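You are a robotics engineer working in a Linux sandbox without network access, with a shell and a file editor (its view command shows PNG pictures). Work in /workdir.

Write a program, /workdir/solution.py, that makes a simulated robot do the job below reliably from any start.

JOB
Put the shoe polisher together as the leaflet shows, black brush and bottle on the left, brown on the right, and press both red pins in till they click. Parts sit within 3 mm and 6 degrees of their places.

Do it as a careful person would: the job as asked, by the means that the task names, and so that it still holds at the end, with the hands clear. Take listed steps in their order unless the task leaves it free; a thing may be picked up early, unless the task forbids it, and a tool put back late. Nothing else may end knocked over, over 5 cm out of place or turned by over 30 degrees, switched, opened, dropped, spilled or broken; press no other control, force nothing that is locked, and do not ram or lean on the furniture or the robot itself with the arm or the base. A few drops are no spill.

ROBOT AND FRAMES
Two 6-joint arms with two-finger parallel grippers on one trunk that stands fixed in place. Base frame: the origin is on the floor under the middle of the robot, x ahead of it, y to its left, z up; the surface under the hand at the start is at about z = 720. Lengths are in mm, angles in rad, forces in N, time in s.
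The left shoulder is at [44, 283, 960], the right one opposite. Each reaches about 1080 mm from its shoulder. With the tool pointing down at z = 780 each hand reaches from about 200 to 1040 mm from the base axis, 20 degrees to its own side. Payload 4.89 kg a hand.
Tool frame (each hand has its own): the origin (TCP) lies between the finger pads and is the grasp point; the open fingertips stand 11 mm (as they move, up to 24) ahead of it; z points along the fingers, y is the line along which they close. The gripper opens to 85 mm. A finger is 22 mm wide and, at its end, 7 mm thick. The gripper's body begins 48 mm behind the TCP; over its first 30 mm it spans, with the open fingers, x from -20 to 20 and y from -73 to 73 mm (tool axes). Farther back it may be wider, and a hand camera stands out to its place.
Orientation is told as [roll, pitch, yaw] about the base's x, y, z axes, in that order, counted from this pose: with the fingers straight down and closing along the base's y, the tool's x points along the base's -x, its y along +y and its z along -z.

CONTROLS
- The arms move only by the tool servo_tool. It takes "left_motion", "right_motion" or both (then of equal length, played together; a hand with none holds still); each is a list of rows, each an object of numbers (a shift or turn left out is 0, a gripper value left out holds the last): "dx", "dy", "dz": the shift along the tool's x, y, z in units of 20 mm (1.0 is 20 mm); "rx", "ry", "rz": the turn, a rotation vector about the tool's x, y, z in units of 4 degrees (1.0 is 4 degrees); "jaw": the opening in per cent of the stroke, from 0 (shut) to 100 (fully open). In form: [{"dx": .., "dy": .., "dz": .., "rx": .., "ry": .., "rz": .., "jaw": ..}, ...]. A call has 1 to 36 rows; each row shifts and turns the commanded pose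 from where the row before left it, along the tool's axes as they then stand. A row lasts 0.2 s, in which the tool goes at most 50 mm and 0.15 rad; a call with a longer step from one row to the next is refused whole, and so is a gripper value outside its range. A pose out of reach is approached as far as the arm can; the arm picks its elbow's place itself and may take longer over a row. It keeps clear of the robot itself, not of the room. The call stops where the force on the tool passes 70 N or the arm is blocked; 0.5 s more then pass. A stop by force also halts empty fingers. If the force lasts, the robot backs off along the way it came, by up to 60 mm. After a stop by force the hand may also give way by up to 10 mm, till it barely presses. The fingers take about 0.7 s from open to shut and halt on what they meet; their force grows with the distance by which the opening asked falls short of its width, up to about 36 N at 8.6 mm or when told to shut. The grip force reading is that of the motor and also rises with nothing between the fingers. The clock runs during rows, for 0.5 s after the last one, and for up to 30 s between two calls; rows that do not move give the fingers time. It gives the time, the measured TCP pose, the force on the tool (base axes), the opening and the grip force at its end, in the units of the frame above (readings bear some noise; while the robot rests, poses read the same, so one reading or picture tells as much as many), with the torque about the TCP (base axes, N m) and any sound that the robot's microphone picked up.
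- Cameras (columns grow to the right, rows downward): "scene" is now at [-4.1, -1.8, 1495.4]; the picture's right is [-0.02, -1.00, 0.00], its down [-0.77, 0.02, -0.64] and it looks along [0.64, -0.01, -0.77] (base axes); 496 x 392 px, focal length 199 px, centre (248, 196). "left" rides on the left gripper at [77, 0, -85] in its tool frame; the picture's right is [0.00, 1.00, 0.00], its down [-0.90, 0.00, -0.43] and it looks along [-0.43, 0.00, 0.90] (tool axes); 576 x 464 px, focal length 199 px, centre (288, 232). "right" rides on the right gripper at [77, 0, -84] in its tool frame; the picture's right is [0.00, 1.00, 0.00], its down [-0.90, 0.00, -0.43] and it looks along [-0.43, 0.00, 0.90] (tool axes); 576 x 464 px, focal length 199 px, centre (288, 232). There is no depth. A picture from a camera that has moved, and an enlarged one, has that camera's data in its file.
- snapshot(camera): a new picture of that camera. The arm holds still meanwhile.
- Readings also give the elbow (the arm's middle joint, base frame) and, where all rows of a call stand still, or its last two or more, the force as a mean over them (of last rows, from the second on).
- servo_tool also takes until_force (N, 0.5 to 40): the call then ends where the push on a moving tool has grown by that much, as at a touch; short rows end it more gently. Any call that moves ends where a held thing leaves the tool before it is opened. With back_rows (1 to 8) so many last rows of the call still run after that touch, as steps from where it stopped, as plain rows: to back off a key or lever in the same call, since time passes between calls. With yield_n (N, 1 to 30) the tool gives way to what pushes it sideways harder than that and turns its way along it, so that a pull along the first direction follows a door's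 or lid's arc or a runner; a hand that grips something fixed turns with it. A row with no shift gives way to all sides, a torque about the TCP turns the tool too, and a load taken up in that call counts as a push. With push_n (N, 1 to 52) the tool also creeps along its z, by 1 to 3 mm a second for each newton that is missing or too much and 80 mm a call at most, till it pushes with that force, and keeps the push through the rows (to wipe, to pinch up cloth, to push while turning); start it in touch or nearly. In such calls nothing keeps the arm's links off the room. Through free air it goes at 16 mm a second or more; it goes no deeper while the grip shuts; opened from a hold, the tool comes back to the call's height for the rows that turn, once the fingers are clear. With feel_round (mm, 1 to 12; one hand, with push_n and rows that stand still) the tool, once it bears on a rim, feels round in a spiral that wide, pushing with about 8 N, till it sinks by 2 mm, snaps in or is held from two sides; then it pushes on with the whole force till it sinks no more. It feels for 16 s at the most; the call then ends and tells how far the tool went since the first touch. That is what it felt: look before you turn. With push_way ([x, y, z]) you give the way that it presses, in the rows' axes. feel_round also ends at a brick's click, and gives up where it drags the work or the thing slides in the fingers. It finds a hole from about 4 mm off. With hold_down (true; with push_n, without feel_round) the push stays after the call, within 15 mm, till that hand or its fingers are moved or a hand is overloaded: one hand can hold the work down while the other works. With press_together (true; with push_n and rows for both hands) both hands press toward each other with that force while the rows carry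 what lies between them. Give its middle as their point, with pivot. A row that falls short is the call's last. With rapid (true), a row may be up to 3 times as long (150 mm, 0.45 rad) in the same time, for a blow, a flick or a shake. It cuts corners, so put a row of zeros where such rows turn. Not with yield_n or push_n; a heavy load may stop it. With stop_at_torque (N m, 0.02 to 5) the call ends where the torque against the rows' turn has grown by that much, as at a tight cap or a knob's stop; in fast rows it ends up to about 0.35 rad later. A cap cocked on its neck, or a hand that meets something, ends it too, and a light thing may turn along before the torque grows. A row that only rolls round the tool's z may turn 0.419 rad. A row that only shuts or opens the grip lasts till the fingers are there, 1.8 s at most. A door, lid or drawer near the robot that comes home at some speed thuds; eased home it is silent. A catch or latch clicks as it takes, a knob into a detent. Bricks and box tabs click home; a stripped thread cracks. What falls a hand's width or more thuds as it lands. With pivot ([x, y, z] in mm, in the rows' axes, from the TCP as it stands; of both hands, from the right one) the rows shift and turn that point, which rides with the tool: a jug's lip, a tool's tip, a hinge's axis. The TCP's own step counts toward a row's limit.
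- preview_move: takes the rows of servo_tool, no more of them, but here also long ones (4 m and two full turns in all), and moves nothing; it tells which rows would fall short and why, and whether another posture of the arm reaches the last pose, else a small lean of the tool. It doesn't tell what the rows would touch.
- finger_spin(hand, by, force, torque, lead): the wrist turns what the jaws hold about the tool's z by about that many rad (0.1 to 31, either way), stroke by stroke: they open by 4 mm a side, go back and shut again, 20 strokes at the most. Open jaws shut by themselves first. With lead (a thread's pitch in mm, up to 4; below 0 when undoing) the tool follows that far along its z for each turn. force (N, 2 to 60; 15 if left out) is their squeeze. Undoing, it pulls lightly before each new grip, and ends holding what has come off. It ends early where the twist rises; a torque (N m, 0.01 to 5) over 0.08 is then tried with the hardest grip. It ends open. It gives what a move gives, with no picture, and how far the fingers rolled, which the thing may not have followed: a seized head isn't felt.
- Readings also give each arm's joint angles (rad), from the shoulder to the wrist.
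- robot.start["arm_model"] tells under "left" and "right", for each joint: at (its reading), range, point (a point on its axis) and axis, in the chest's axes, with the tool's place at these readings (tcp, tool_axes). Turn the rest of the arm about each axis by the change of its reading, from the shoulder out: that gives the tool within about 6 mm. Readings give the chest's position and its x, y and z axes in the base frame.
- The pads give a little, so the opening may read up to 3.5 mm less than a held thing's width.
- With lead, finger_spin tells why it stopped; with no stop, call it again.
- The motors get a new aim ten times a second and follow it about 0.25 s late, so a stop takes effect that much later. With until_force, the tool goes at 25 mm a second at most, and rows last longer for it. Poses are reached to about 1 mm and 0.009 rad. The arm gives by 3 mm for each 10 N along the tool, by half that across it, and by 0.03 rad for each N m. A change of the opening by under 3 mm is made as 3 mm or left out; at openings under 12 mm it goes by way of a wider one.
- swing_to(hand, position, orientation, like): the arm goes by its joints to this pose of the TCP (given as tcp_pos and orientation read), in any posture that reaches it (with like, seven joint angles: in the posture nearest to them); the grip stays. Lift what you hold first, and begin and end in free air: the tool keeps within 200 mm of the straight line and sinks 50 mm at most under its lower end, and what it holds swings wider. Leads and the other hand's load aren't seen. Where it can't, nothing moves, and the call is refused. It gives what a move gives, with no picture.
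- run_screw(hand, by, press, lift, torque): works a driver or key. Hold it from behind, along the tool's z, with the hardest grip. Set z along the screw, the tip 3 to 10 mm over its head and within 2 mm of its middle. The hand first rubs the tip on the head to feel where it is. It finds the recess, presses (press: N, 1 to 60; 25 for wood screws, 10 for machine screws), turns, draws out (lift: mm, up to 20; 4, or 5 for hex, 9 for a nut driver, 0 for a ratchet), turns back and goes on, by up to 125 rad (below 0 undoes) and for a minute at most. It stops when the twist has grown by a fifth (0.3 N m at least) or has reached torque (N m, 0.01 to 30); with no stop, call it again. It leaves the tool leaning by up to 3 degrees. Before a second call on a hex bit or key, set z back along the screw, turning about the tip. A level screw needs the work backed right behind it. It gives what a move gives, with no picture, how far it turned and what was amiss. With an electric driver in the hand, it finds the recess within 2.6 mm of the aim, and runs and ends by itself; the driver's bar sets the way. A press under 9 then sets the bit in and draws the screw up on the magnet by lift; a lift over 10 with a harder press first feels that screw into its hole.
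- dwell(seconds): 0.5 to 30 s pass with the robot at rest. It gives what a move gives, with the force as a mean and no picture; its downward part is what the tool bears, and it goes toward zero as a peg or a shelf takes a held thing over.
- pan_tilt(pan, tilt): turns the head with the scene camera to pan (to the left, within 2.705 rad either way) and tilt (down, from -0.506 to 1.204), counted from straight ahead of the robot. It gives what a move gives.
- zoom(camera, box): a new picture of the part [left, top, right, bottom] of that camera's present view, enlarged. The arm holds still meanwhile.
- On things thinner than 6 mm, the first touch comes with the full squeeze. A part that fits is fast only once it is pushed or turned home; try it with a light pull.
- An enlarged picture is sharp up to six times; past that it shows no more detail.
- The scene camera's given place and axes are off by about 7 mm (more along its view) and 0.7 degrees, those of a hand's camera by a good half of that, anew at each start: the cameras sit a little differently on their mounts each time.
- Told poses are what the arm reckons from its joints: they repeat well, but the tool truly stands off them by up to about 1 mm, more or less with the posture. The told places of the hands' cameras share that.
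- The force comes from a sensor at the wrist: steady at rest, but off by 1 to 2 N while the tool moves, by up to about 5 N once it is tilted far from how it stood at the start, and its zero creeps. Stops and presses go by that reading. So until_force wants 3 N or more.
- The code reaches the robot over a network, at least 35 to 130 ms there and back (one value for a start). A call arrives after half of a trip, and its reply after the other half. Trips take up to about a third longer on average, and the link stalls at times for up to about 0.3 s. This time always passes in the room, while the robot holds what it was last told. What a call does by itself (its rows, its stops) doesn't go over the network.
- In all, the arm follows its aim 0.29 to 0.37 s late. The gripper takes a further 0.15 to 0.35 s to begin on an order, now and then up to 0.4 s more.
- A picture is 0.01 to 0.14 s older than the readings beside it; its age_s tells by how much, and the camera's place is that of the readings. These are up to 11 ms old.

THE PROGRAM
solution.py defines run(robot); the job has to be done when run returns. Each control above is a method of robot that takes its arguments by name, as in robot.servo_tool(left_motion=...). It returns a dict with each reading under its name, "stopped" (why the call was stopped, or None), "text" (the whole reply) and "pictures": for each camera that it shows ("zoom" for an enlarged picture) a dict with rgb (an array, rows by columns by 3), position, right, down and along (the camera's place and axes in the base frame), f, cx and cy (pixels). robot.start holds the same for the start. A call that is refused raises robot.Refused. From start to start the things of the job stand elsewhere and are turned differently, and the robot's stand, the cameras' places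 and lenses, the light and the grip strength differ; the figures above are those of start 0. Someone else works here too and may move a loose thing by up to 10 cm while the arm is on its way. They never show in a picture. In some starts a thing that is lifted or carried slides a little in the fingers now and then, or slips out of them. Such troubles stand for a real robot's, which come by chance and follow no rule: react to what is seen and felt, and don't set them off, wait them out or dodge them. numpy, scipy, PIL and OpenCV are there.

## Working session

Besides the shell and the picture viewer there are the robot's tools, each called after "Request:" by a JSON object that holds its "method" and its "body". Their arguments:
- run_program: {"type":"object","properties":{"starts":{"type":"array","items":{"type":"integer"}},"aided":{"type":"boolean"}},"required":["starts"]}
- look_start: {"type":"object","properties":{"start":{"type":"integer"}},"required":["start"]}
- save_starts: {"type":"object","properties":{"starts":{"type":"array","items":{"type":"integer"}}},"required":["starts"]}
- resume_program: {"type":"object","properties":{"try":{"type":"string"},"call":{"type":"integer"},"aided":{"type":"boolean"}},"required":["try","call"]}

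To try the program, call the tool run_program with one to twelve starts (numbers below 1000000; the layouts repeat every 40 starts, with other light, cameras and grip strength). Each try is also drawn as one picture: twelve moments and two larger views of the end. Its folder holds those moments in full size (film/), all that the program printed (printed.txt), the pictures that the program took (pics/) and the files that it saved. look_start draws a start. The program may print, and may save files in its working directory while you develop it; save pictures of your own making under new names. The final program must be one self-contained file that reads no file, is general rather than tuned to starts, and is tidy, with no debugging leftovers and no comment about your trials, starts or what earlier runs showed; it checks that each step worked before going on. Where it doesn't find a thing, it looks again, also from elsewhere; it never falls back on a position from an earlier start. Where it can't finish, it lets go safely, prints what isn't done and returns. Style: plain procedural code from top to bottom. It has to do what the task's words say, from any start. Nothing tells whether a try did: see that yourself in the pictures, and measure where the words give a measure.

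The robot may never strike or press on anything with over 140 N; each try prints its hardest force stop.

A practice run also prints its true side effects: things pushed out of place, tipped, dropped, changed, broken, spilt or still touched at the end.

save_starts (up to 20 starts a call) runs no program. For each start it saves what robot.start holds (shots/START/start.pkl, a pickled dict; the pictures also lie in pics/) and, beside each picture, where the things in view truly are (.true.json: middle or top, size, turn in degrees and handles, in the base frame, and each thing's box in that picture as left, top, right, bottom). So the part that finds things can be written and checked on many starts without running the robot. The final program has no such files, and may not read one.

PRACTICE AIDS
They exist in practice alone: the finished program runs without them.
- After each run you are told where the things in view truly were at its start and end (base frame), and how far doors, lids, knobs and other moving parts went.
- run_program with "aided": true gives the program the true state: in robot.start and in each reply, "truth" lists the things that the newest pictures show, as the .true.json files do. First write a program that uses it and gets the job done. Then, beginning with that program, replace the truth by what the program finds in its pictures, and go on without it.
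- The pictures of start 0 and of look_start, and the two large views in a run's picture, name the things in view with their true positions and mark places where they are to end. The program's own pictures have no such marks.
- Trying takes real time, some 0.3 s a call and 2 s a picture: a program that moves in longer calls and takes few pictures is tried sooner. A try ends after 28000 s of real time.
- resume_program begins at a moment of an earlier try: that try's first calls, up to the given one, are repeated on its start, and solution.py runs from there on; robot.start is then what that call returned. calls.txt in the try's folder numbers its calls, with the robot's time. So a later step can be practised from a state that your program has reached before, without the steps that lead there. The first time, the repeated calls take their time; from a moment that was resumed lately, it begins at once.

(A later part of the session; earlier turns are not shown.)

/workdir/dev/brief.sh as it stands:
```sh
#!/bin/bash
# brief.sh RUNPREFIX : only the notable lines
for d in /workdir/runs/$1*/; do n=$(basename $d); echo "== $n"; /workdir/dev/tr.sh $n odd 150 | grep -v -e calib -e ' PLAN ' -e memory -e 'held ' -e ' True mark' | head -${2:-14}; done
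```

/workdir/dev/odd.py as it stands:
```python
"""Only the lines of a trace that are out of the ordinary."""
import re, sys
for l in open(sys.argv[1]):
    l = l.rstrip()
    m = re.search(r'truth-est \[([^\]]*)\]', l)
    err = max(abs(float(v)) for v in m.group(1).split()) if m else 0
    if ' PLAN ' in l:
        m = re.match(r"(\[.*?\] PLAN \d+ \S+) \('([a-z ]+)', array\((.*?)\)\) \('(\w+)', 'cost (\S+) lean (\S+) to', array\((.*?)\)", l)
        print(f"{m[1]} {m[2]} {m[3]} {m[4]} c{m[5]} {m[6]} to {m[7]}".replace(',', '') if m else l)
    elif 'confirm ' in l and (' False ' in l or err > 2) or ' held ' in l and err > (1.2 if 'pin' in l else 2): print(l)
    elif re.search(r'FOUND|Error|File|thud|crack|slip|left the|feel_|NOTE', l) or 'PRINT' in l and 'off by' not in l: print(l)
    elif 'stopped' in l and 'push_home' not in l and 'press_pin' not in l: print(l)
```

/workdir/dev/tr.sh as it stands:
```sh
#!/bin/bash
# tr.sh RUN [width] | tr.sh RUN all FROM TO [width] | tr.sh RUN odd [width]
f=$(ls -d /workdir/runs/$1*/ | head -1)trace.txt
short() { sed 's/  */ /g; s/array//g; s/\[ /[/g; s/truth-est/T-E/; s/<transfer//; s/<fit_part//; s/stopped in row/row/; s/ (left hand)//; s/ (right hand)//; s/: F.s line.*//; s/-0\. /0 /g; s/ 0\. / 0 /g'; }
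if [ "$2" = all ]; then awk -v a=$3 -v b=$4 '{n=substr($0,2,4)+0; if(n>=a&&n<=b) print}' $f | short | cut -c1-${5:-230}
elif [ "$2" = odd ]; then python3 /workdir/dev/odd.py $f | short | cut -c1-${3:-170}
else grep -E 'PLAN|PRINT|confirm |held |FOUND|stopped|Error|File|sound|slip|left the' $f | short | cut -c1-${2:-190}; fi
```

Request:
{"method": "run_program", "body": {"starts": [60,61,62,63,64,65,66,67], "aided": true}}

```text
start 60: the program ran to its end; ended at 1308 s after 634 calls; force stops 0; side effects: none; picture: runs/037_start60/film.png
truly, at the start (base frame, mm): metal flange middle [685.0, 170.0, 747.0], turned 0.0 degrees; black brush wheel middle [795.0, 215.0, 772.0], turned 0.0 degrees; yellow spacer middle [685.0, 270.0, 742.0], turned 180.0 degrees; felt buff middle [795.0, 282.0, 771.0], turned 2.0 degrees; metal flange middle [685.0, 220.0, 747.0], turned 0.0 degrees; green splash guard middle [844.0, -2.0, 732.0], turned -91.0 degrees; black cream bottle middle [574.0, 130.0, 766.0], turned -38.0 degrees; metal flange middle [685.0, -410.0, 747.0], turned 0.0 degrees; brown brush wheel middle [795.0, -455.0, 772.0], turned 0.0 degrees; yellow spacer middle [685.0, -510.0, 742.0], turned 180.0 degrees; felt buff middle [795.0, -522.0, 771.0], turned 2.0 degrees; metal flange middle [685.0, -460.0, 747.0], turned 0.0 degrees; green splash guard middle [819.0, -363.0, 789.0], turned -90.0 degrees; brown cream bottle middle [636.0, -431.0, 766.0], turned 179.0 degrees; red locking pin middle [528.0, 186.0, 736.0], turned 142.0 degrees; red locking pin middle [628.0, -507.0, 736.0], turned -166.0 degrees
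truly, at the end (base frame, mm): metal flange middle [700.0, -42.0, 795.0], turned 180.0 degrees; black brush wheel middle [700.0, -23.0, 795.0], turned 180.0 degrees; yellow spacer middle [700.0, 1.0, 795.0], turned 180.0 degrees; felt buff middle [700.0, 20.0, 795.0], turned 180.0 degrees; metal flange middle [700.0, 35.0, 795.0], turned 180.0 degrees; green splash guard middle [736.0, -4.0, 803.0], turned -90.0 degrees; black cream bottle middle [701.0, -90.0, 844.0], turned -30.0 degrees; metal flange middle [700.0, -198.0, 795.0], turned 180.0 degrees; brown brush wheel middle [700.0, -217.0, 795.0], turned 180.0 degrees; yellow spacer middle [700.0, -240.0, 795.0], turned 0.0 degrees; felt buff middle [700.0, -259.0, 795.0], turned 180.0 degrees; metal flange middle [700.0, -274.0, 795.0], turned 0.0 degrees; green splash guard middle [736.0, -236.0, 803.0], turned -90.0 degrees; brown cream bottle middle [701.0, -148.0, 844.0], turned 179.0 degrees; red locking pin middle [700.0, 46.0, 799.0], turned 120.0 degrees; red locking pin middle [700.0, -287.0, 799.0], turned -148.0 degrees
The flange slipped out of the fingers.

start 61: the program ran to its end; ended at 1327 s after 640 calls; force stops 0; side effects: none; picture: runs/037_start61/film.png
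truly, at the start (base frame, mm): metal flange middle [635.0, 320.0, 747.0], turned 0.0 degrees; black brush wheel middle [745.0, 365.0, 772.0], turned 0.0 degrees; yellow spacer middle [635.0, 420.0, 742.0], turned 180.0 degrees; felt buff middle [745.0, 432.0, 771.0], turned 0.0 degrees; metal flange middle [635.0, 370.0, 747.0], turned 0.0 degrees; green splash guard middle [797.0, 99.0, 738.0], turned -120.0 degrees; black cream bottle middle [470.0, 312.0, 766.0], turned -33.0 degrees; metal flange middle [635.0, -260.0, 747.0], turned 0.0 degrees; brown brush wheel middle [745.0, -305.0, 772.0], turned 0.0 degrees; yellow spacer middle [635.0, -360.0, 742.0], turned 180.0 degrees; felt buff middle [745.0, -372.0, 771.0], turned 0.0 degrees; metal flange middle [635.0, -310.0, 747.0], turned 0.0 degrees; green splash guard middle [807.0, -68.0, 731.0], turned 86.0 degrees; brown cream bottle middle [587.0, -205.0, 766.0], turned -177.0 degrees; red locking pin middle [502.0, 376.0, 736.0], turned 76.0 degrees; red locking pin middle [530.0, -384.0, 736.0], turned 158.0 degrees
truly, at the end (base frame, mm): metal flange middle [650.0, 108.0, 795.0], turned 0.0 degrees; black brush wheel middle [650.0, 127.0, 795.0], turned 180.0 degrees; yellow spacer middle [650.0, 150.0, 795.0], turned 180.0 degrees; felt buff middle [650.0, 169.0, 795.0], turned 180.0 degrees; metal flange middle [650.0, 184.0, 795.0], turned 0.0 degrees; green splash guard middle [686.0, 146.0, 803.0], turned -90.0 degrees; black cream bottle middle [649.0, 59.0, 844.0], turned -39.0 degrees; metal flange middle [650.0, -48.0, 795.0], turned 180.0 degrees; brown brush wheel middle [650.0, -67.0, 795.0], turned 180.0 degrees; yellow spacer middle [650.0, -90.0, 795.0], turned 180.0 degrees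; felt buff middle [650.0, -109.0, 795.0], turned 180.0 degrees; metal flange middle [650.0, -124.0, 795.0], turned 0.0 degrees; green splash guard middle [686.0, -86.0, 803.0], turned -90.0 degrees; brown cream bottle middle [651.0, 1.0, 844.0], turned -173.0 degrees; red locking pin middle [650.0, 196.0, 799.0], turned 75.0 degrees; red locking pin middle [650.0, -137.0, 799.0], turned -136.0 degrees

start 62: the program ran to its end; ended at 1125 s after 543 calls; force stops 0; side effects: none; picture: runs/037_start62/film.png
truly, at the start (base frame, mm): metal flange middle [735.0, 220.0, 747.0], turned 0.0 degrees; black brush wheel middle [845.0, 265.0, 772.0], turned 0.0 degrees; yellow spacer middle [735.0, 320.0, 742.0], turned 180.0 degrees; felt buff middle [845.0, 332.0, 771.0], turned 2.0 degrees; metal flange middle [735.0, 270.0, 747.0], turned 0.0 degrees; green splash guard middle [891.0, 125.0, 745.0], turned -173.0 degrees; black cream bottle middle [615.0, 77.0, 766.0], turned 175.0 degrees; metal flange middle [735.0, -360.0, 747.0], turned 0.0 degrees; brown brush wheel middle [845.0, -405.0, 772.0], turned 0.0 degrees; yellow spacer middle [735.0, -460.0, 742.0], turned 180.0 degrees; felt buff middle [845.0, -472.0, 771.0], turned 2.0 degrees; metal flange middle [735.0, -410.0, 747.0], turned 0.0 degrees; green splash guard middle [812.0, -309.0, 736.0], turned 179.0 degrees; brown cream bottle middle [665.0, -378.0, 766.0], turned -5.0 degrees; red locking pin middle [618.0, 167.0, 736.0], turned -175.0 degrees; red locking pin middle [672.0, -507.0, 736.0], turned 138.0 degrees
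truly, at the end (base frame, mm): metal flange middle [750.0, 8.0, 795.0], turned 0.0 degrees; black brush wheel middle [750.0, 27.0, 795.0], turned 180.0 degrees; yellow spacer middle [750.0, 50.0, 795.0], turned 180.0 degrees; felt buff middle [750.0, 69.0, 795.0], turned 180.0 degrees; metal flange middle [750.0, 84.0, 795.0], turned 180.0 degrees; green splash guard middle [786.0, 46.0, 803.0], turned -90.0 degrees; black cream bottle middle [751.0, -41.0, 844.0], turned 173.0 degrees; metal flange middle [750.0, -148.0, 795.0], turned 180.0 degrees; brown brush wheel middle [750.0, -167.0, 795.0], turned 0.0 degrees; yellow spacer middle [750.0, -190.0, 795.0], turned 0.0 degrees; felt buff middle [750.0, -209.0, 795.0], turned 180.0 degrees; metal flange middle [750.0, -224.0, 795.0], turned 180.0 degrees; green splash guard middle [786.0, -186.0, 803.0], turned -90.0 degrees; brown cream bottle middle [751.0, -99.0, 844.0], turned 0.0 degrees; red locking pin middle [750.0, 96.0, 799.0], turned 39.0 degrees; red locking pin middle [750.0, -237.0, 799.0], turned -44.0 degrees

start 63: the program ran to its end; ended at 1248 s after 596 calls; force stops 0; side effects: none; picture: runs/037_start63/film.png
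truly, at the start (base frame, mm): metal flange middle [685.0, 370.0, 747.0], turned 0.0 degrees; black brush wheel middle [795.0, 415.0, 772.0], turned 0.0 degrees; yellow spacer middle [685.0, 470.0, 742.0], turned 180.0 degrees; felt buff middle [795.0, 482.0, 771.0], turned 0.0 degrees; metal flange middle [685.0, 420.0, 747.0], turned 0.0 degrees; green splash guard middle [881.0, 40.0, 731.0], turned 73.0 degrees; black cream bottle middle [530.0, 358.0, 766.0], turned -66.0 degrees; metal flange middle [685.0, -210.0, 747.0], turned 0.0 degrees; brown brush wheel middle [795.0, -255.0, 772.0], turned 0.0 degrees; yellow spacer middle [685.0, -310.0, 742.0], turned 180.0 degrees; felt buff middle [795.0, -322.0, 771.0], turned 0.0 degrees; metal flange middle [685.0, -260.0, 747.0], turned 0.0 degrees; green splash guard middle [842.0, -183.0, 731.0], turned 75.0 degrees; brown cream bottle middle [681.0, -143.0, 766.0], turned 179.0 degrees; red locking pin middle [533.0, 478.0, 736.0], turned 109.0 degrees; red locking pin middle [570.0, -223.0, 736.0], turned 152.0 degrees
truly, at the end (base frame, mm): metal flange middle [700.0, 158.0, 795.0], turned 180.0 degrees; black brush wheel middle [700.0, 177.0, 795.0], turned 0.0 degrees; yellow spacer middle [700.0, 200.0, 795.0], turned 180.0 degrees; felt buff middle [700.0, 219.0, 795.0], turned 0.0 degrees; metal flange middle [700.0, 234.0, 795.0], turned 180.0 degrees; green splash guard middle [736.0, -36.0, 803.0], turned -90.0 degrees; black cream bottle middle [700.0, 108.0, 844.0], turned -65.0 degrees; metal flange middle [700.0, 2.0, 795.0], turned 0.0 degrees; brown brush wheel middle [700.0, -17.0, 795.0], turned 180.0 degrees; yellow spacer middle [700.0, -40.0, 795.0], turned 180.0 degrees;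 felt buff middle [700.0, -59.0, 795.0], turned 180.0 degrees; metal flange middle [700.0, -74.0, 795.0], turned 180.0 degrees; green splash guard middle [736.0, 196.0, 803.0], turned -90.0 degrees; brown cream bottle middle [700.0, 51.0, 844.0], turned 177.0 degrees; red locking pin middle [700.0, 246.0, 799.0], turned 105.0 degrees; red locking pin middle [700.0, -87.0, 799.0], turned -146.0 degrees

start 64: the program ran to its end; ended at 1210 s after 598 calls; force stops 0; side effects: none; picture: runs/037_start64/film.png
truly, at the start (base frame, mm): metal flange middle [685.0, 270.0, 747.0], turned 0.0 degrees; black brush wheel middle [795.0, 315.0, 772.0], turned 0.0 degrees; yellow spacer middle [685.0, 370.0, 742.0], turned 180.0 degrees; felt buff middle [795.0, 382.0, 771.0], turned -1.0 degrees; metal flange middle [685.0, 320.0, 747.0], turned 0.0 degrees; green splash guard middle [863.0, 39.0, 736.0], turned -17.0 degrees; black cream bottle middle [628.0, 310.0, 766.0], turned 61.0 degrees; metal flange middle [685.0, -310.0, 747.0], turned 0.0 degrees; brown brush wheel middle [795.0, -355.0, 772.0], turned 0.0 degrees; yellow spacer middle [685.0, -410.0, 742.0], turned 180.0 degrees; felt buff middle [795.0, -422.0, 771.0], turned -1.0 degrees; metal flange middle [685.0, -360.0, 747.0], turned 0.0 degrees; green splash guard middle [880.0, -148.0, 735.0], turned 152.0 degrees; brown cream bottle middle [559.0, -201.0, 766.0], turned -177.0 degrees; red locking pin middle [575.0, 386.0, 736.0], turned -116.0 degrees; red locking pin middle [569.0, -372.0, 736.0], turned -149.0 degrees
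truly, at the end (base frame, mm): metal flange middle [700.0, 58.0, 795.0], turned 0.0 degrees; black brush wheel middle [700.0, 77.0, 795.0], turned 0.0 degrees; yellow spacer middle [700.0, 100.0, 795.0], turned -180.0 degrees; felt buff middle [700.0, 119.0, 795.0], turned -180.0 degrees; metal flange middle [700.0, 134.0, 795.0], turned -180.0 degrees; green splash guard middle [736.0, 96.0, 803.0], turned -90.0 degrees; black cream bottle middle [701.0, 9.0, 844.0], turned 59.0 degrees; metal flange middle [700.0, -98.0, 795.0], turned -180.0 degrees; brown brush wheel middle [700.0, -117.0, 795.0], turned 0.0 degrees; yellow spacer middle [700.0, -140.0, 795.0], turned -180.0 degrees; felt buff middle [700.0, -159.0, 795.0], turned -180.0 degrees; metal flange middle [700.0, -174.0, 795.0], turned -180.0 degrees; green splash guard middle [736.0, -136.0, 803.0], turned -90.0 degrees; brown cream bottle middle [701.0, -49.0, 844.0], turned -177.0 degrees; red locking pin middle [700.0, 146.0, 799.0], turned 135.0 degrees; red locking pin middle [700.0, -187.0, 799.0], turned -136.0 degrees

start 65: the program ran to its end; ended at 1427 s after 706 calls; force stops 0; side effects: none; picture: runs/037_start65/film.png
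truly, at the start (base frame, mm): metal flange middle [735.0, 220.0, 747.0], turned 0.0 degrees; black brush wheel middle [845.0, 265.0, 772.0], turned 0.0 degrees; yellow spacer middle [735.0, 320.0, 742.0], turned 180.0 degrees; felt buff middle [845.0, 332.0, 771.0], turned 2.0 degrees; metal flange middle [735.0, 270.0, 747.0], turned 0.0 degrees; green splash guard middle [901.0, 0.0, 731.0], turned 76.0 degrees; black cream bottle middle [726.0, 146.0, 766.0], turned 82.0 degrees; metal flange middle [735.0, -360.0, 747.0], turned 0.0 degrees; brown brush wheel middle [845.0, -405.0, 772.0], turned 0.0 degrees; yellow spacer middle [735.0, -460.0, 742.0], turned 180.0 degrees; felt buff middle [845.0, -472.0, 771.0], turned 2.0 degrees; metal flange middle [735.0, -410.0, 747.0], turned 0.0 degrees; green splash guard middle [648.0, -272.0, 743.0], turned 157.0 degrees; brown cream bottle middle [727.0, -293.0, 766.0], turned -126.0 degrees; red locking pin middle [542.0, 227.0, 727.0], turned 178.0 degrees; red locking pin middle [656.0, -473.0, 736.0], turned -82.0 degrees
truly, at the end (base frame, mm): metal flange middle [750.0, 8.0, 795.0], turned 0.0 degrees; black brush wheel middle [750.0, 27.0, 795.0], turned 180.0 degrees; yellow spacer middle [750.0, 50.0, 795.0], turned 180.0 degrees; felt buff middle [750.0, 69.0, 795.0], turned 180.0 degrees; metal flange middle [750.0, 84.0, 795.0], turned 180.0 degrees; green splash guard middle [786.0, 46.0, 803.0], turned -90.0 degrees; black cream bottle middle [751.0, -41.0, 844.0], turned 90.0 degrees; metal flange middle [750.0, -148.0, 795.0], turned 180.0 degrees; brown brush wheel middle [750.0, -167.0, 795.0], turned 180.0 degrees; yellow spacer middle [750.0, -190.0, 795.0], turned 180.0 degrees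; felt buff middle [750.0, -209.0, 795.0], turned 180.0 degrees; metal flange middle [750.0, -224.0, 795.0], turned 0.0 degrees; green splash guard middle [786.0, -186.0, 803.0], turned -90.0 degrees; brown cream bottle middle [751.0, -99.0, 844.0], turned -111.0 degrees; red locking pin middle [750.0, 96.0, 799.0], turned -168.0 degrees; red locking pin middle [750.0, -237.0, 799.0], turned -108.0 degrees

start 66: the program ran to its end; ended at 1396 s after 708 calls; force stops 0; side effects: none; picture: runs/037_start66/film.png
truly, at the start (base frame, mm): metal flange middle [735.0, 370.0, 747.0], turned 0.0 degrees; black brush wheel middle [845.0, 415.0, 772.0], turned 0.0 degrees; yellow spacer middle [735.0, 470.0, 742.0], turned 180.0 degrees; felt buff middle [845.0, 482.0, 771.0], turned -1.0 degrees; metal flange middle [735.0, 420.0, 747.0], turned 0.0 degrees; green splash guard middle [872.0, 346.0, 736.0], turned 103.0 degrees; black cream bottle middle [662.0, 296.0, 766.0], turned 63.0 degrees; metal flange middle [735.0, -210.0, 747.0], turned 0.0 degrees; brown brush wheel middle [845.0, -255.0, 772.0], turned 0.0 degrees; yellow spacer middle [735.0, -310.0, 742.0], turned 180.0 degrees; felt buff middle [845.0, -322.0, 771.0], turned -1.0 degrees; metal flange middle [735.0, -260.0, 747.0], turned 0.0 degrees; green splash guard middle [906.0, -128.0, 731.0], turned 79.0 degrees; brown cream bottle middle [642.0, -177.0, 766.0], turned -156.0 degrees; red locking pin middle [609.0, 486.0, 736.0], turned 79.0 degrees; red locking pin middle [627.0, -260.0, 736.0], turned -4.0 degrees
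truly, at the end (base frame, mm): metal flange middle [750.0, 158.0, 795.0], turned 180.0 degrees; black brush wheel middle [750.0, 177.0, 795.0], turned 0.0 degrees; yellow spacer middle [750.0, 200.0, 795.0], turned 180.0 degrees; felt buff middle [750.0, 219.0, 795.0], turned 180.0 degrees; metal flange middle [750.0, 234.0, 795.0], turned -180.0 degrees; green splash guard middle [786.0, 196.0, 803.0], turned -90.0 degrees; black cream bottle middle [751.0, 109.0, 844.0], turned -29.0 degrees; metal flange middle [750.0, 2.0, 795.0], turned 0.0 degrees; brown brush wheel middle [750.0, -17.0, 795.0], turned 0.0 degrees; yellow spacer middle [750.0, -40.0, 795.0], turned 180.0 degrees; felt buff middle [750.0, -59.0, 795.0], turned 180.0 degrees; metal flange middle [750.0, -74.0, 795.0], turned 180.0 degrees; green splash guard middle [786.0, -36.0, 803.0], turned -90.0 degrees; brown cream bottle middle [751.0, 51.0, 844.0], turned -163.0 degrees; red locking pin middle [750.0, 246.0, 799.0], turned 104.0 degrees; red locking pin middle [750.0, -87.0, 799.0], turned -120.0 degrees
The black brush slipped out of the fingers.
The black brush slipped out of the fingers.
The black bottle slipped out of the fingers.

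start 67: the program ran to its end; ended at 1167 s after 564 calls; force stops 0; side effects: none; picture: runs/037_start67/film.png
truly, at the start (base frame, mm): metal flange middle [685.0, 220.0, 747.0], turned 0.0 degrees; black brush wheel middle [795.0, 265.0, 772.0], turned 0.0 degrees; yellow spacer middle [685.0, 320.0, 742.0], turned 180.0 degrees; felt buff middle [795.0, 332.0, 771.0], turned 1.0 degrees; metal flange middle [685.0, 270.0, 747.0], turned 0.0 degrees; green splash guard middle [861.0, 21.0, 736.0], turned -14.0 degrees; black cream bottle middle [568.0, 103.0, 766.0], turned -17.0 degrees; metal flange middle [685.0, -360.0, 747.0], turned 0.0 degrees; brown brush wheel middle [795.0, -406.0, 772.0], turned -1.0 degrees; yellow spacer middle [685.0, -460.0, 742.0], turned 180.0 degrees; felt buff middle [795.0, -472.0, 771.0], turned 1.0 degrees; metal flange middle [685.0, -410.0, 747.0], turned 0.0 degrees; green splash guard middle [845.0, -335.0, 731.0], turned 75.0 degrees; brown cream bottle middle [583.0, -321.0, 766.0], turned -43.0 degrees; red locking pin middle [556.0, 231.0, 736.0], turned 82.0 degrees; red locking pin middle [573.0, -447.0, 736.0], turned 150.0 degrees
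truly, at the end (base frame, mm): metal flange middle [700.0, 8.0, 795.0], turned 0.0 degrees; black brush wheel middle [700.0, 27.0, 795.0], turned 180.0 degrees; yellow spacer middle [700.0, 50.0, 795.0], turned 180.0 degrees; felt buff middle [700.0, 69.0, 795.0], turned 180.0 degrees; metal flange middle [700.0, 84.0, 795.0], turned 0.0 degrees; green splash guard middle [736.0, 45.0, 803.0], turned -90.0 degrees; black cream bottle middle [700.0, -42.0, 844.0], turned -15.0 degrees; metal flange middle [700.0, -148.0, 795.0], turned 0.0 degrees; brown brush wheel middle [700.0, -167.0, 795.0], turned 0.0 degrees; yellow spacer middle [700.0, -190.0, 795.0], turned 180.0 degrees; felt buff middle [700.0, -209.0, 795.0], turned 180.0 degrees; metal flange middle [700.0, -224.0, 795.0], turned 180.0 degrees; green splash guard middle [736.0, -187.0, 803.0], turned -90.0 degrees; brown cream bottle middle [700.0, -99.0, 844.0], turned -49.0 degrees; red locking pin middle [700.0, 96.0, 799.0], turned 107.0 degrees; red locking pin middle [700.0, -237.0, 799.0], turned -29.0 degrees
```

```bash
cd /workdir && dev/brief.sh 037 16
```

```text
== 037_start60
[58 99.3] FOUND 49.0s missing {'stand': 1}
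[337 709.0] PRINT The flange slipped out of the fingers.
[337 709.0] NOTE forget None ['flange'] transfer<carry_out<assemble
[341 713.4] NOTE search 0
[351 731.5] FOUND 5.4s missing {}
[364 761.6] confirm flange [136, 137] False mark 0.30 [-74.1 -153.1 31.5] moved [0. 0 0.] axis [100. 1. -9.] (T-E [74.1 -0.9 34.5] tilt 90)
[364 761.6] NOTE forget None ['flange'] approach<carry_out
[368 769.1] NOTE search 0
[378 785.6] FOUND 4.2s missing {}
== 037_start61
[58 102.3] FOUND 49.2s missing {}
[210 448.5] confirm spacer [79, 80] False mark 0.00 [-0.2 203.3 68.5] moved [0. 0 0.] axis [0 100. -1.] (T-E [-1.8 19.7 -60.5] tilt 180)
[212 453.3] confirm spacer [79, 80, 81] False mark 0.00 [-0.2 203.3 68.5] moved [0. 0 0.] axis [0 100. -1.] (T-E [-1.8 19.7 -60.5] tilt 180)
[212 453.3] NOTE forget None ['spacer'] secure<carry_out<assemble
[212 453.3] NOTE secure False ['spacer'] carry_out<assemble<_run_code
[216 458.2] NOTE search 0
[227 482.0] FOUND 1.0s missing {}
== 037_start62
[58 101.8] FOUND 56.2s missing {'stand': 1}
== 037_start63
[58 103.9] FOUND 55.7s missing {'stand': 1}
[407 869.8] l bring_home<carry_out 2 rows push_=6 feel_=2.5 p [-10.1 186.1 94.6] miss [-0.5 0.2 -8.2] F [-0.4, 0.6, 0.2] gap 13.5 the left tool went s
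== 037_start64
[58 99.3] FOUND 45.9s missing {}
== 037_start65
[59 101.6] FOUND 55.0s missing {}
[452 903.7] NOTE look again pin [-136.7 270.8 7.6] 0.00 transfer<carry_out<assemble
[456 910.2] confirm pin [158, 159] False mark 0.00 [-136.7 270.8 7.6] moved [0. 0 0.] axis [1. -100. 1.] (T-E [89.8 33.2 -0.5] tilt 90)
[458 915.0] confirm pin [158, 159, 160] False mark 0.00 [-136.7 270.8 7.6] moved [0. 0 0.] axis [1. -100. 1.] (T-E [89.8 33.2 -0.5] tilt 90)
[458 915.0] NOTE forget None ['pin'] look_again<carry_out
[462 919.8] NOTE search 0
[473 942.7] FOUND 0.5s missing {}
[520 1062.3] l bring_home<carry_out 2 rows push_=6 feel_=2.5 p [9.5 184.6 95.8] miss [0.3 0.3 -9. ] F [-2.0, 1.5, -0.4] gap 13.7 the left tool went si
== 037_start66
[58 100.0] FOUND 48.4s missing {}
[127 256.6] PRINT The black brush slipped out of the fingers.
[127 256.6] NOTE forget None ['black brush'] transfer<carry_out<assemble
[131 260.6] NOTE search 0
[143 284.6] FOUND 2.6s missing {}
[164 321.4] PRINT The black brush slipped out of the fingers.
[164 321.4] NOTE forget None ['black brush'] transfer<carry_out<assemble
[168 325.3] NOTE look again guard [120.9 265.4 7.4] 0.30 keep_watch<assemble<_run_code
[172 334.2] NOTE search 0
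[183 356.7] FOUND 2.1s missing {}
[429 858.5] l bring_home<carry_out 2 rows push_=6 feel_=2.5 p [-9.7 186.3 93.5] miss [0.3 -0.1 -8.5] F [1.0, 3.4, 4.2] gap 13.5 the left tool went sin
[519 1034.1] PRINT The black bottle slipped out of the fingers.
[519 1034.1] NOTE forget None ['black bottle'] transfer<carry_out<assemble
[523 1037.8] NOTE search 0
[533 1054.6] FOUND 0.7s missing {}
== 037_start67
[58 101.5] FOUND 56.0s missing {'stand': 1}
```

Request:
{"method": "run_program", "body": {"starts": [100,101,102,103,104,105,106,107], "aided": true}}

```text
start 100: the program ran to its end; ended at 1234 s after 584 calls; force stops 0; side effects: none; picture: runs/038_start100/film.png
truly, at the start (base frame, mm): metal flange middle [685.0, 170.0, 747.0], turned 0.0 degrees; black brush wheel middle [795.0, 215.0, 772.0], turned 0.0 degrees; yellow spacer middle [685.0, 270.0, 742.0], turned 180.0 degrees; felt buff middle [795.0, 282.0, 771.0], turned 2.0 degrees; metal flange middle [685.0, 220.0, 747.0], turned 0.0 degrees; green splash guard middle [844.0, -2.0, 732.0], turned -91.0 degrees; black cream bottle middle [574.0, 130.0, 766.0], turned -38.0 degrees; metal flange middle [685.0, -410.0, 747.0], turned 0.0 degrees; brown brush wheel middle [795.0, -455.0, 772.0], turned 0.0 degrees; yellow spacer middle [685.0, -510.0, 742.0], turned 180.0 degrees; felt buff middle [795.0, -522.0, 771.0], turned 3.0 degrees; metal flange middle [685.0, -460.0, 747.0], turned 0.0 degrees; green splash guard middle [819.0, -363.0, 789.0], turned -90.0 degrees; brown cream bottle middle [636.0, -431.0, 766.0], turned 179.0 degrees; red locking pin middle [528.0, 186.0, 736.0], turned 142.0 degrees; red locking pin middle [628.0, -506.0, 736.0], turned -166.0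 degrees
truly, at the end (base frame, mm): metal flange middle [700.0, -42.0, 795.0], turned 180.0 degrees; black brush wheel middle [700.0, -23.0, 795.0], turned 180.0 degrees; yellow spacer middle [700.0, 0.0, 795.0], turned 180.0 degrees; felt buff middle [700.0, 19.0, 795.0], turned 180.0 degrees; metal flange middle [700.0, 34.0, 795.0], turned 180.0 degrees; green splash guard middle [736.0, -4.0, 803.0], turned -90.0 degrees; black cream bottle middle [700.0, -90.0, 844.0], turned -43.0 degrees; metal flange middle [700.0, -198.0, 795.0], turned 0.0 degrees; brown brush wheel middle [700.0, -217.0, 795.0], turned 180.0 degrees; yellow spacer middle [700.0, -240.0, 795.0], turned 180.0 degrees; felt buff middle [700.0, -259.0, 795.0], turned -180.0 degrees; metal flange middle [700.0, -274.0, 795.0], turned 0.0 degrees; green splash guard middle [736.0, -236.0, 803.0], turned -90.0 degrees; brown cream bottle middle [700.0, -149.0, 844.0], turned 177.0 degrees; red locking pin middle [700.0, 46.0, 799.0], turned 90.0 degrees; red locking pin middle [700.0, -287.0, 799.0], turned -125.0 degrees

start 101: the program ran to its end; ended at 1255 s after 589 calls; force stops 0; side effects: none; picture: runs/038_start101/film.png
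truly, at the start (base frame, mm): metal flange middle [635.0, 320.0, 747.0], turned 0.0 degrees; black brush wheel middle [745.0, 365.0, 772.0], turned 0.0 degrees; yellow spacer middle [635.0, 420.0, 742.0], turned 180.0 degrees; felt buff middle [745.0, 432.0, 771.0], turned 0.0 degrees; metal flange middle [635.0, 370.0, 747.0], turned 0.0 degrees; green splash guard middle [797.0, 99.0, 738.0], turned -120.0 degrees; black cream bottle middle [470.0, 312.0, 766.0], turned -33.0 degrees; metal flange middle [635.0, -260.0, 747.0], turned 0.0 degrees; brown brush wheel middle [745.0, -305.0, 772.0], turned 0.0 degrees; yellow spacer middle [635.0, -360.0, 742.0], turned 180.0 degrees; felt buff middle [745.0, -372.0, 771.0], turned 0.0 degrees; metal flange middle [635.0, -310.0, 747.0], turned 0.0 degrees; green splash guard middle [807.0, -68.0, 731.0], turned 86.0 degrees; brown cream bottle middle [587.0, -205.0, 766.0], turned -177.0 degrees; red locking pin middle [502.0, 376.0, 736.0], turned 76.0 degrees; red locking pin middle [530.0, -384.0, 736.0], turned 158.0 degrees
truly, at the end (base frame, mm): metal flange middle [650.0, 108.0, 795.0], turned 180.0 degrees; black brush wheel middle [650.0, 127.0, 795.0], turned 0.0 degrees; yellow spacer middle [650.0, 150.0, 795.0], turned 180.0 degrees; felt buff middle [650.0, 169.0, 795.0], turned 180.0 degrees; metal flange middle [650.0, 184.0, 795.0], turned 0.0 degrees; green splash guard middle [686.0, 146.0, 803.0], turned -90.0 degrees; black cream bottle middle [651.0, 59.0, 844.0], turned -39.0 degrees; metal flange middle [650.0, -48.0, 795.0], turned 180.0 degrees; brown brush wheel middle [650.0, -67.0, 795.0], turned 180.0 degrees; yellow spacer middle [650.0, -90.0, 795.0], turned 180.0 degrees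; felt buff middle [650.0, -109.0, 795.0], turned 180.0 degrees; metal flange middle [650.0, -124.0, 795.0], turned 180.0 degrees; green splash guard middle [686.0, -86.0, 803.0], turned -90.0 degrees; brown cream bottle middle [651.0, 2.0, 844.0], turned -176.0 degrees; red locking pin middle [650.0, 196.0, 799.0], turned 15.0 degrees; red locking pin middle [650.0, -137.0, 799.0], turned -135.0 degrees

start 102: the program ran to its end; ended at 1147 s after 544 calls; force stops 0; side effects: none; picture: runs/038_start102/film.png
truly, at the start (base frame, mm): metal flange middle [735.0, 220.0, 747.0], turned 0.0 degrees; black brush wheel middle [845.0, 265.0, 772.0], turned 0.0 degrees; yellow spacer middle [735.0, 320.0, 742.0], turned 180.0 degrees; felt buff middle [845.0, 332.0, 771.0], turned 2.0 degrees; metal flange middle [735.0, 270.0, 747.0], turned 0.0 degrees; green splash guard middle [891.0, 125.0, 745.0], turned -173.0 degrees; black cream bottle middle [615.0, 77.0, 766.0], turned 175.0 degrees; metal flange middle [735.0, -360.0, 747.0], turned 0.0 degrees; brown brush wheel middle [845.0, -405.0, 772.0], turned 0.0 degrees; yellow spacer middle [735.0, -460.0, 742.0], turned 180.0 degrees; felt buff middle [845.0, -472.0, 771.0], turned 2.0 degrees; metal flange middle [735.0, -410.0, 747.0], turned 0.0 degrees; green splash guard middle [812.0, -309.0, 736.0], turned 179.0 degrees; brown cream bottle middle [665.0, -378.0, 766.0], turned -5.0 degrees; red locking pin middle [618.0, 167.0, 736.0], turned -175.0 degrees; red locking pin middle [672.0, -507.0, 736.0], turned 138.0 degrees
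truly, at the end (base frame, mm): metal flange middle [750.0, 8.0, 795.0], turned 180.0 degrees; black brush wheel middle [750.0, 27.0, 795.0], turned 180.0 degrees; yellow spacer middle [750.0, 50.0, 795.0], turned 180.0 degrees; felt buff middle [750.0, 69.0, 795.0], turned 180.0 degrees; metal flange middle [750.0, 84.0, 795.0], turned 180.0 degrees; green splash guard middle [786.0, 46.0, 803.0], turned -90.0 degrees; black cream bottle middle [751.0, -42.0, 844.0], turned 169.0 degrees; metal flange middle [750.0, -148.0, 795.0], turned 180.0 degrees; brown brush wheel middle [750.0, -167.0, 795.0], turned 0.0 degrees; yellow spacer middle [750.0, -190.0, 795.0], turned 180.0 degrees; felt buff middle [750.0, -209.0, 795.0], turned 0.0 degrees; metal flange middle [750.0, -225.0, 795.0], turned -180.0 degrees; green splash guard middle [786.0, -186.0, 803.0], turned -90.0 degrees; brown cream bottle middle [750.0, -99.0, 844.0], turned 0.0 degrees; red locking pin middle [750.0, 96.0, 799.0], turned 73.0 degrees; red locking pin middle [750.0, -237.0, 799.0], turned -44.0 degrees

start 103: the program ran to its end; ended at 1256 s after 633 calls; force stops 0; side effects: none; picture: runs/038_start103/film.png
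truly, at the start (base frame, mm): metal flange middle [685.0, 370.0, 747.0], turned 0.0 degrees; black brush wheel middle [795.0, 415.0, 772.0], turned 0.0 degrees; yellow spacer middle [685.0, 470.0, 742.0], turned 180.0 degrees; felt buff middle [795.0, 482.0, 771.0], turned 0.0 degrees; metal flange middle [685.0, 420.0, 747.0], turned 0.0 degrees; green splash guard middle [881.0, 40.0, 731.0], turned 73.0 degrees; black cream bottle middle [530.0, 358.0, 766.0], turned -66.0 degrees; metal flange middle [685.0, -210.0, 747.0], turned 0.0 degrees; brown brush wheel middle [795.0, -255.0, 772.0], turned 0.0 degrees; yellow spacer middle [685.0, -310.0, 742.0], turned 180.0 degrees; felt buff middle [795.0, -322.0, 771.0], turned 0.0 degrees; metal flange middle [685.0, -260.0, 747.0], turned 0.0 degrees; green splash guard middle [842.0, -183.0, 731.0], turned 75.0 degrees; brown cream bottle middle [681.0, -143.0, 766.0], turned 179.0 degrees; red locking pin middle [533.0, 478.0, 736.0], turned 109.0 degrees; red locking pin middle [570.0, -223.0, 736.0], turned 152.0 degrees
truly, at the end (base frame, mm): metal flange middle [700.0, 158.0, 795.0], turned 0.0 degrees; black brush wheel middle [700.0, 177.0, 795.0], turned 180.0 degrees; yellow spacer middle [700.0, 200.0, 795.0], turned 180.0 degrees; felt buff middle [700.0, 219.0, 795.0], turned 0.0 degrees; metal flange middle [700.0, 234.0, 795.0], turned 0.0 degrees; green splash guard middle [736.0, 196.0, 803.0], turned -90.0 degrees; black cream bottle middle [700.0, 108.0, 844.0], turned -72.0 degrees; metal flange middle [700.0, 2.0, 795.0], turned 0.0 degrees; brown brush wheel middle [700.0, -17.0, 795.0], turned -180.0 degrees; yellow spacer middle [700.0, -40.0, 795.0], turned 0.0 degrees; felt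 buff middle [700.0, -59.0, 795.0], turned 180.0 degrees; metal flange middle [700.0, -74.0, 795.0], turned 0.0 degrees; green splash guard middle [736.0, -36.0, 803.0], turned -90.0 degrees; brown cream bottle middle [701.0, 52.0, 844.0], turned -176.0 degrees; red locking pin middle [700.0, 246.0, 799.0], turned -166.0 degrees; red locking pin middle [700.0, -87.0, 799.0], turned -134.0 degrees

start 104: the program ran to its end; ended at 1998 s after 927 calls; force stops 0; side effects: none; picture: runs/038_start104/film.png
truly, at the start (base frame, mm): metal flange middle [685.0, 270.0, 747.0], turned 0.0 degrees; black brush wheel middle [795.0, 315.0, 772.0], turned 0.0 degrees; yellow spacer middle [685.0, 370.0, 742.0], turned 180.0 degrees; felt buff middle [795.0, 382.0, 771.0], turned -1.0 degrees; metal flange middle [685.0, 320.0, 747.0], turned 0.0 degrees; green splash guard middle [863.0, 39.0, 736.0], turned -17.0 degrees; black cream bottle middle [628.0, 310.0, 766.0], turned 61.0 degrees; metal flange middle [685.0, -310.0, 747.0], turned 0.0 degrees; brown brush wheel middle [795.0, -355.0, 772.0], turned 0.0 degrees; yellow spacer middle [685.0, -410.0, 742.0], turned 180.0 degrees; felt buff middle [795.0, -422.0, 771.0], turned -1.0 degrees; metal flange middle [685.0, -360.0, 747.0], turned 0.0 degrees; green splash guard middle [880.0, -148.0, 735.0], turned 152.0 degrees; brown cream bottle middle [559.0, -201.0, 766.0], turned -177.0 degrees; red locking pin middle [575.0, 386.0, 736.0], turned -116.0 degrees; red locking pin middle [569.0, -372.0, 736.0], turned -149.0 degrees
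truly, at the end (base frame, mm): metal flange middle [701.0, 58.0, 795.0], turned 0.0 degrees; black brush wheel middle [701.0, 77.0, 795.0], turned 0.0 degrees; yellow spacer middle [700.0, 100.0, 795.0], turned 0.0 degrees; felt buff middle [700.0, 119.0, 795.0], turned 180.0 degrees; metal flange middle [701.0, 134.0, 795.0], turned 0.0 degrees; green splash guard middle [736.0, 96.0, 803.0], turned -90.0 degrees; black cream bottle middle [701.0, 9.0, 844.0], turned 62.0 degrees; metal flange middle [700.0, -98.0, 795.0], turned 180.0 degrees; brown brush wheel middle [700.0, -117.0, 795.0], turned 180.0 degrees; yellow spacer middle [700.0, -140.0, 795.0], turned 180.0 degrees; felt buff middle [700.0, -159.0, 795.0], turned 180.0 degrees; metal flange middle [700.0, -175.0, 795.0], turned 180.0 degrees; green splash guard middle [736.0, -136.0, 803.0], turned -90.0 degrees; brown cream bottle middle [701.0, -49.0, 844.0], turned -174.0 degrees; red locking pin middle [700.0, 146.0, 799.0], turned 148.0 degrees; red locking pin middle [700.0, -187.0, 799.0], turned -140.0 degrees

start 105: the program ran to its end; ended at 1307 s after 636 calls; force stops 0; side effects: none; picture: runs/038_start105/film.png
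truly, at the start (base frame, mm): metal flange middle [735.0, 220.0, 747.0], turned 0.0 degrees; black brush wheel middle [845.0, 265.0, 772.0], turned 0.0 degrees; yellow spacer middle [735.0, 320.0, 742.0], turned 180.0 degrees; felt buff middle [845.0, 332.0, 771.0], turned 2.0 degrees; metal flange middle [735.0, 270.0, 747.0], turned 0.0 degrees; green splash guard middle [901.0, 0.0, 731.0], turned 76.0 degrees; black cream bottle middle [726.0, 146.0, 766.0], turned 82.0 degrees; metal flange middle [735.0, -360.0, 747.0], turned 0.0 degrees; brown brush wheel middle [845.0, -405.0, 772.0], turned 0.0 degrees; yellow spacer middle [735.0, -460.0, 742.0], turned 180.0 degrees; felt buff middle [845.0, -472.0, 771.0], turned 2.0 degrees; metal flange middle [735.0, -410.0, 747.0], turned 0.0 degrees; green splash guard middle [648.0, -272.0, 743.0], turned 157.0 degrees; brown cream bottle middle [727.0, -293.0, 766.0], turned -126.0 degrees; red locking pin middle [542.0, 227.0, 727.0], turned 178.0 degrees; red locking pin middle [656.0, -473.0, 736.0], turned -82.0 degrees
truly, at the end (base frame, mm): metal flange middle [750.0, 8.0, 795.0], turned 0.0 degrees; black brush wheel middle [750.0, 27.0, 795.0], turned 180.0 degrees; felt buff middle [750.0, 69.0, 795.0], turned 180.0 degrees; metal flange middle [750.0, 84.0, 795.0], turned 180.0 degrees; green splash guard middle [786.0, 46.0, 803.0], turned -90.0 degrees; black cream bottle middle [751.0, -41.0, 844.0], turned 80.0 degrees; metal flange middle [750.0, -148.0, 795.0], turned 180.0 degrees; brown brush wheel middle [750.0, -167.0, 795.0], turned 180.0 degrees; yellow spacer middle [750.0, -190.0, 795.0], turned 0.0 degrees; felt buff middle [750.0, -209.0, 795.0], turned 0.0 degrees; metal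 flange middle [750.0, -224.0, 795.0], turned 0.0 degrees; green splash guard middle [786.0, -186.0, 803.0], turned -90.0 degrees; brown cream bottle middle [751.0, -100.0, 844.0], turned -97.0 degrees; red locking pin middle [750.0, 96.0, 799.0], turned -164.0 degrees; red locking pin middle [750.0, -237.0, 799.0], turned -107.0 degrees; nailbrush middle [665.0, -650.0, 741.0], turned -84.0 degrees

start 106: the program ran to its end; ended at 1270 s after 591 calls; force stops 0; side effects: none; picture: runs/038_start106/film.png
truly, at the start (base frame, mm): metal flange middle [735.0, 370.0, 747.0], turned 0.0 degrees; black brush wheel middle [845.0, 415.0, 772.0], turned 0.0 degrees; yellow spacer middle [735.0, 470.0, 742.0], turned -180.0 degrees; felt buff middle [845.0, 482.0, 771.0], turned -1.0 degrees; metal flange middle [735.0, 420.0, 747.0], turned 0.0 degrees; green splash guard middle [871.0, 346.0, 736.0], turned 103.0 degrees; black cream bottle middle [662.0, 296.0, 766.0], turned 63.0 degrees; metal flange middle [735.0, -210.0, 747.0], turned 0.0 degrees; brown brush wheel middle [845.0, -255.0, 772.0], turned 0.0 degrees; yellow spacer middle [735.0, -310.0, 742.0], turned -180.0 degrees; felt buff middle [845.0, -322.0, 771.0], turned -1.0 degrees; metal flange middle [735.0, -260.0, 747.0], turned 0.0 degrees; green splash guard middle [906.0, -128.0, 731.0], turned 79.0 degrees; brown cream bottle middle [642.0, -177.0, 766.0], turned -156.0 degrees; red locking pin middle [609.0, 486.0, 736.0], turned 79.0 degrees; red locking pin middle [627.0, -260.0, 736.0], turned -4.0 degrees
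truly, at the end (base frame, mm): metal flange middle [750.0, 158.0, 795.0], turned 0.0 degrees; black brush wheel middle [750.0, 177.0, 795.0], turned -180.0 degrees; yellow spacer middle [750.0, 200.0, 795.0], turned 0.0 degrees; felt buff middle [750.0, 219.0, 795.0], turned -180.0 degrees; metal flange middle [750.0, 234.0, 795.0], turned 0.0 degrees; green splash guard middle [786.0, 196.0, 803.0], turned -90.0 degrees; black cream bottle middle [750.0, 109.0, 844.0], turned 62.0 degrees; metal flange middle [750.0, 2.0, 795.0], turned -180.0 degrees; brown brush wheel middle [750.0, -17.0, 795.0], turned 0.0 degrees; yellow spacer middle [750.0, -40.0, 795.0], turned -180.0 degrees; felt buff middle [750.0, -59.0, 795.0], turned -180.0 degrees; metal flange middle [750.0, -74.0, 795.0], turned 0.0 degrees; green splash guard middle [786.0, -36.0, 803.0], turned -90.0 degrees; brown cream bottle middle [750.0, 52.0, 844.0], turned -152.0 degrees; red locking pin middle [750.0, 247.0, 799.0], turned 113.0 degrees; red locking pin middle [750.0, -86.0, 799.0], turned -106.0 degrees

start 107: the program ran to its end; ended at 1255 s after 618 calls; force stops 0; side effects: none; picture: runs/038_start107/film.png
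truly, at the start (base frame, mm): metal flange middle [685.0, 220.0, 747.0], turned 0.0 degrees; black brush wheel middle [795.0, 265.0, 772.0], turned 0.0 degrees; yellow spacer middle [685.0, 320.0, 742.0], turned 180.0 degrees; felt buff middle [795.0, 332.0, 771.0], turned 1.0 degrees; metal flange middle [685.0, 270.0, 747.0], turned 0.0 degrees; green splash guard middle [861.0, 21.0, 736.0], turned -14.0 degrees; black cream bottle middle [568.0, 103.0, 766.0], turned -17.0 degrees; metal flange middle [685.0, -360.0, 747.0], turned 0.0 degrees; brown brush wheel middle [795.0, -406.0, 772.0], turned -1.0 degrees; yellow spacer middle [685.0, -460.0, 742.0], turned 180.0 degrees; felt buff middle [795.0, -472.0, 771.0], turned 1.0 degrees; metal flange middle [685.0, -410.0, 747.0], turned 0.0 degrees; green splash guard middle [845.0, -335.0, 731.0], turned 75.0 degrees; brown cream bottle middle [583.0, -321.0, 766.0], turned -43.0 degrees; red locking pin middle [556.0, 231.0, 736.0], turned 82.0 degrees; red locking pin middle [573.0, -447.0, 736.0], turned 150.0 degrees
truly, at the end (base frame, mm): metal flange middle [700.0, 8.0, 795.0], turned 0.0 degrees; black brush wheel middle [700.0, 27.0, 795.0], turned -180.0 degrees; yellow spacer middle [700.0, 50.0, 795.0], turned -180.0 degrees; felt buff middle [700.0, 69.0, 795.0], turned -180.0 degrees; metal flange middle [700.0, 84.0, 795.0], turned 0.0 degrees; green splash guard middle [736.0, 46.0, 803.0], turned -90.0 degrees; black cream bottle middle [701.0, -42.0, 844.0], turned -22.0 degrees; metal flange middle [700.0, -148.0, 795.0], turned 0.0 degrees; brown brush wheel middle [700.0, -167.0, 795.0], turned -180.0 degrees; yellow spacer middle [700.0, -190.0, 795.0], turned -180.0 degrees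; felt buff middle [700.0, -209.0, 795.0], turned -180.0 degrees; metal flange middle [700.0, -224.0, 795.0], turned 180.0 degrees; green splash guard middle [736.0, -186.0, 803.0], turned -90.0 degrees; brown cream bottle middle [701.0, -99.0, 844.0], turned -38.0 degrees; red locking pin middle [700.0, 96.0, 799.0], turned 73.0 degrees; red locking pin middle [700.0, -237.0, 799.0], turned -45.0 degrees
The black brush slipped out of the fingers.
The buff slipped out of the fingers.
```

```bash
cd /workdir && dev/tr.sh 038_start104 odd 170 | grep -v -e calib -e 'held ' | cut -c1-170 | head -90; dev/tr.sh 038_start105 | grep spacer
```

```text
[59 105.4] FOUND 65.0s missing {'stand': 1}
[62 105.4] PLAN 0 1.2s flange [-15.1 289.8 18.6] left c0.5 1/0 to [0. 78. 66.]
[89 189.9] PLAN 1 0.5s flange [-15.2 -290.3 18.6] right c0.5 1/0 to [0. -78. 66.]
[116 243.1] PLAN 2 0.2s black brush [94.9 334.8 43.7] left c0.7 2/0 to [0. 97. 66.]
[144 298.2] PLAN 3 0.1s brown brush [94.3 -334.2 45.1] right c0.7 3/0 to [0. -97. 66.]
[173 356.4] PLAN 4 4.2s spacer [-15. -389.7 12.6] right c1.1 2/0 to [0. -120. 66.]
[199 414.1] PLAN 5 4.3s spacer [-15.1 390.1 12.7] left c1.1 0/0 to [0. 120. 66.]
[225 471.6] PLAN 6 0.2s buff [95. 402. 41.9] left c0.5 0/0 to [0. 139. 66.]
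[251 521.1] PLAN 7 0.0s buff [94.8 -402.1 42.3] right c0.5 0/0 to [0. -139. 66.]
[278 573.0] PLAN 8 4.9s flange [-15.2 -340.4 18.6] right c1.0 6/7 to [0. -154. 66.]
[304 631.5] PLAN 9 12.7s black bottle [-72. 330.2 37.9] left c-0.1 1/0 to [-140. 210. 37.]
[326 678.7] PLAN 10 5.1s flange [-15.1 340.4 18.3] left c1.1 6/7 to [0. 154. 66.]
[353 738.6] PLAN 11 2.0s pin [-135.9 -343.3 7.1] right c2.5 46/48 to [0. -167.4 89.8]
[392 821.0] PLAN 12 1.8s pin [-116.5 402. 7. ] left c2.6 48/48 to [0. 167.4 89.8]
[430 901.6] PLAN 13 0.0s black bottle [-140.2 210.2 38.1] left c-0.1 0/0 to [0. 29. 115.1]
[502 1071.8] NOTE lay_down
[504 1078.9] l lay_down<carry_out 14 rows until=5 p [-136.5 206.8 59.3] miss [1.1 -0.7 2.8] F [-1.6, -0.1, 1.1] gap 33.5 row 14
[507 1083.4] NOTE look again black bottle [-139.3 209.7 40.8] 0.00 transfer<carry_out<assemble
[515 1094.5] PLAN 14 0.0s black bottle [-148.3 219.6 38.1] left c-0.1 0/0 to [0. 29. 115.1]
[587 1264.4] NOTE lay_down
[592 1275.9] NOTE look again black bottle [-147.5 219.3 40. ] 0.00 transfer<carry_out<assemble
[600 1287.3] PLAN 15 0.0s black bottle [-157.2 228. 38.1] left c-0.1 0/0 to [0. 29. 115.1]
[672 1458.0] NOTE lay_down
[674 1465.3] l lay_down<carry_out 14 rows until=5 p [-153. 226.8 59.9] miss [0.5 0.4 1.7] F [-1.2, 0.5, 1.0] gap 34.1 row 14
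[677 1470.0] NOTE look again black bottle [-156.7 228.8 40. ] 0.00 transfer<carry_out<assemble
[681 1476.0] NOTE second_opinion
[681 1476.0] NOTE search 1
[706 1523.7] FOUND 8.1s missing {'black bottle': 1}
[709 1523.7] PLAN 16 0.0s black bottle [-167.4 233.8 38. ] left c-0.1 0/0 to [0. 29. 115.1]
[792 1717.4] PLAN 17 0.0s brown bottle [-141. -181.1 37.9] right c-0.1 1/0 to [0. -29. 115.1]
[822 1777.9] PLAN 18 3.3s guard [162.8 59.5 7.4] left c0.6 6/5 to [-140. 240. 7.7]
[844 1821.0] PLAN 19 0.3s guard [-140.4 240. 7.1] left c1.6 45/20 to [38. 116. 74.]
[875 1888.2] PLAN 20 2.0s guard [180. -127.5 6.5] right c0.8 14/15 to [-140. -240. 7.7]
[897 1931.3] PLAN 21 0.1s guard [-138. -238. 6.4] right c1.5 44/20 to [38. -116. 74.]
[927 1997.8] NOTE memory 379 MB cpu 215
[212 431.1] PLAN 6 4.7s ('spacer', ([-15.1, 389.2, 11.5])) ('left', 'cost 1.2 lean 3/0 to', ([0., 120., 66.]), 'grip', ([-11. , 0 , 21.4]), 41.22, 37.22, '')
[216 442.4] confirm spacer [82, 83] True mark 0.98 [-15. 389.9 12.6] moved [0.1 0.7 1.1] axis [0 -100. -1.] (T-E [0. 0.1 0.4] tilt 90)
[225 465.7] held spacer change [0. 0.6 0.6] [-0.2 2.1 0.1] (T-E [-0.3 -0.2 0.8] tilt 89)
[234 487.3] confirm spacer [86, 87] True mark 0.91 [-0.1 120. 65.8] moved [-0.3 -0.3 0.6] axis [0 -100. 1.] (T-E [0.1 0 0.2] tilt 90)
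[238 492.5] PLAN 7 3.6s ('spacer', ([-14.7, -390.6, 12.4])) ('right', 'cost 1.0 lean 4/7 to', ([0., -120., 66.]), 'grip', ([-8. , 0 , 21.4]), 41.22, 37.22, '')
[242 502.4] confirm spacer [91, 92] True mark 0.98 [-14.8 -390. 12.6] moved [-0.1 0.6 0.2] axis [0. 100. 1.] (T-E [-0.2 0 0.4] tilt 90)
[251 522.7] held spacer change [-0.4 -0.5 0.6] [0.1 2.3 0 ] (T-E [-0.6 -0.1 0.5] tilt 89)
[260 544.5] confirm spacer [95, 96] True mark 0.92 [0.1 -119.9 65.1] moved [0.2 -0.2 -0.8] axis [1. 100. 2.] (T-E [-0.1 -0.1 0.9] tilt 90)
```

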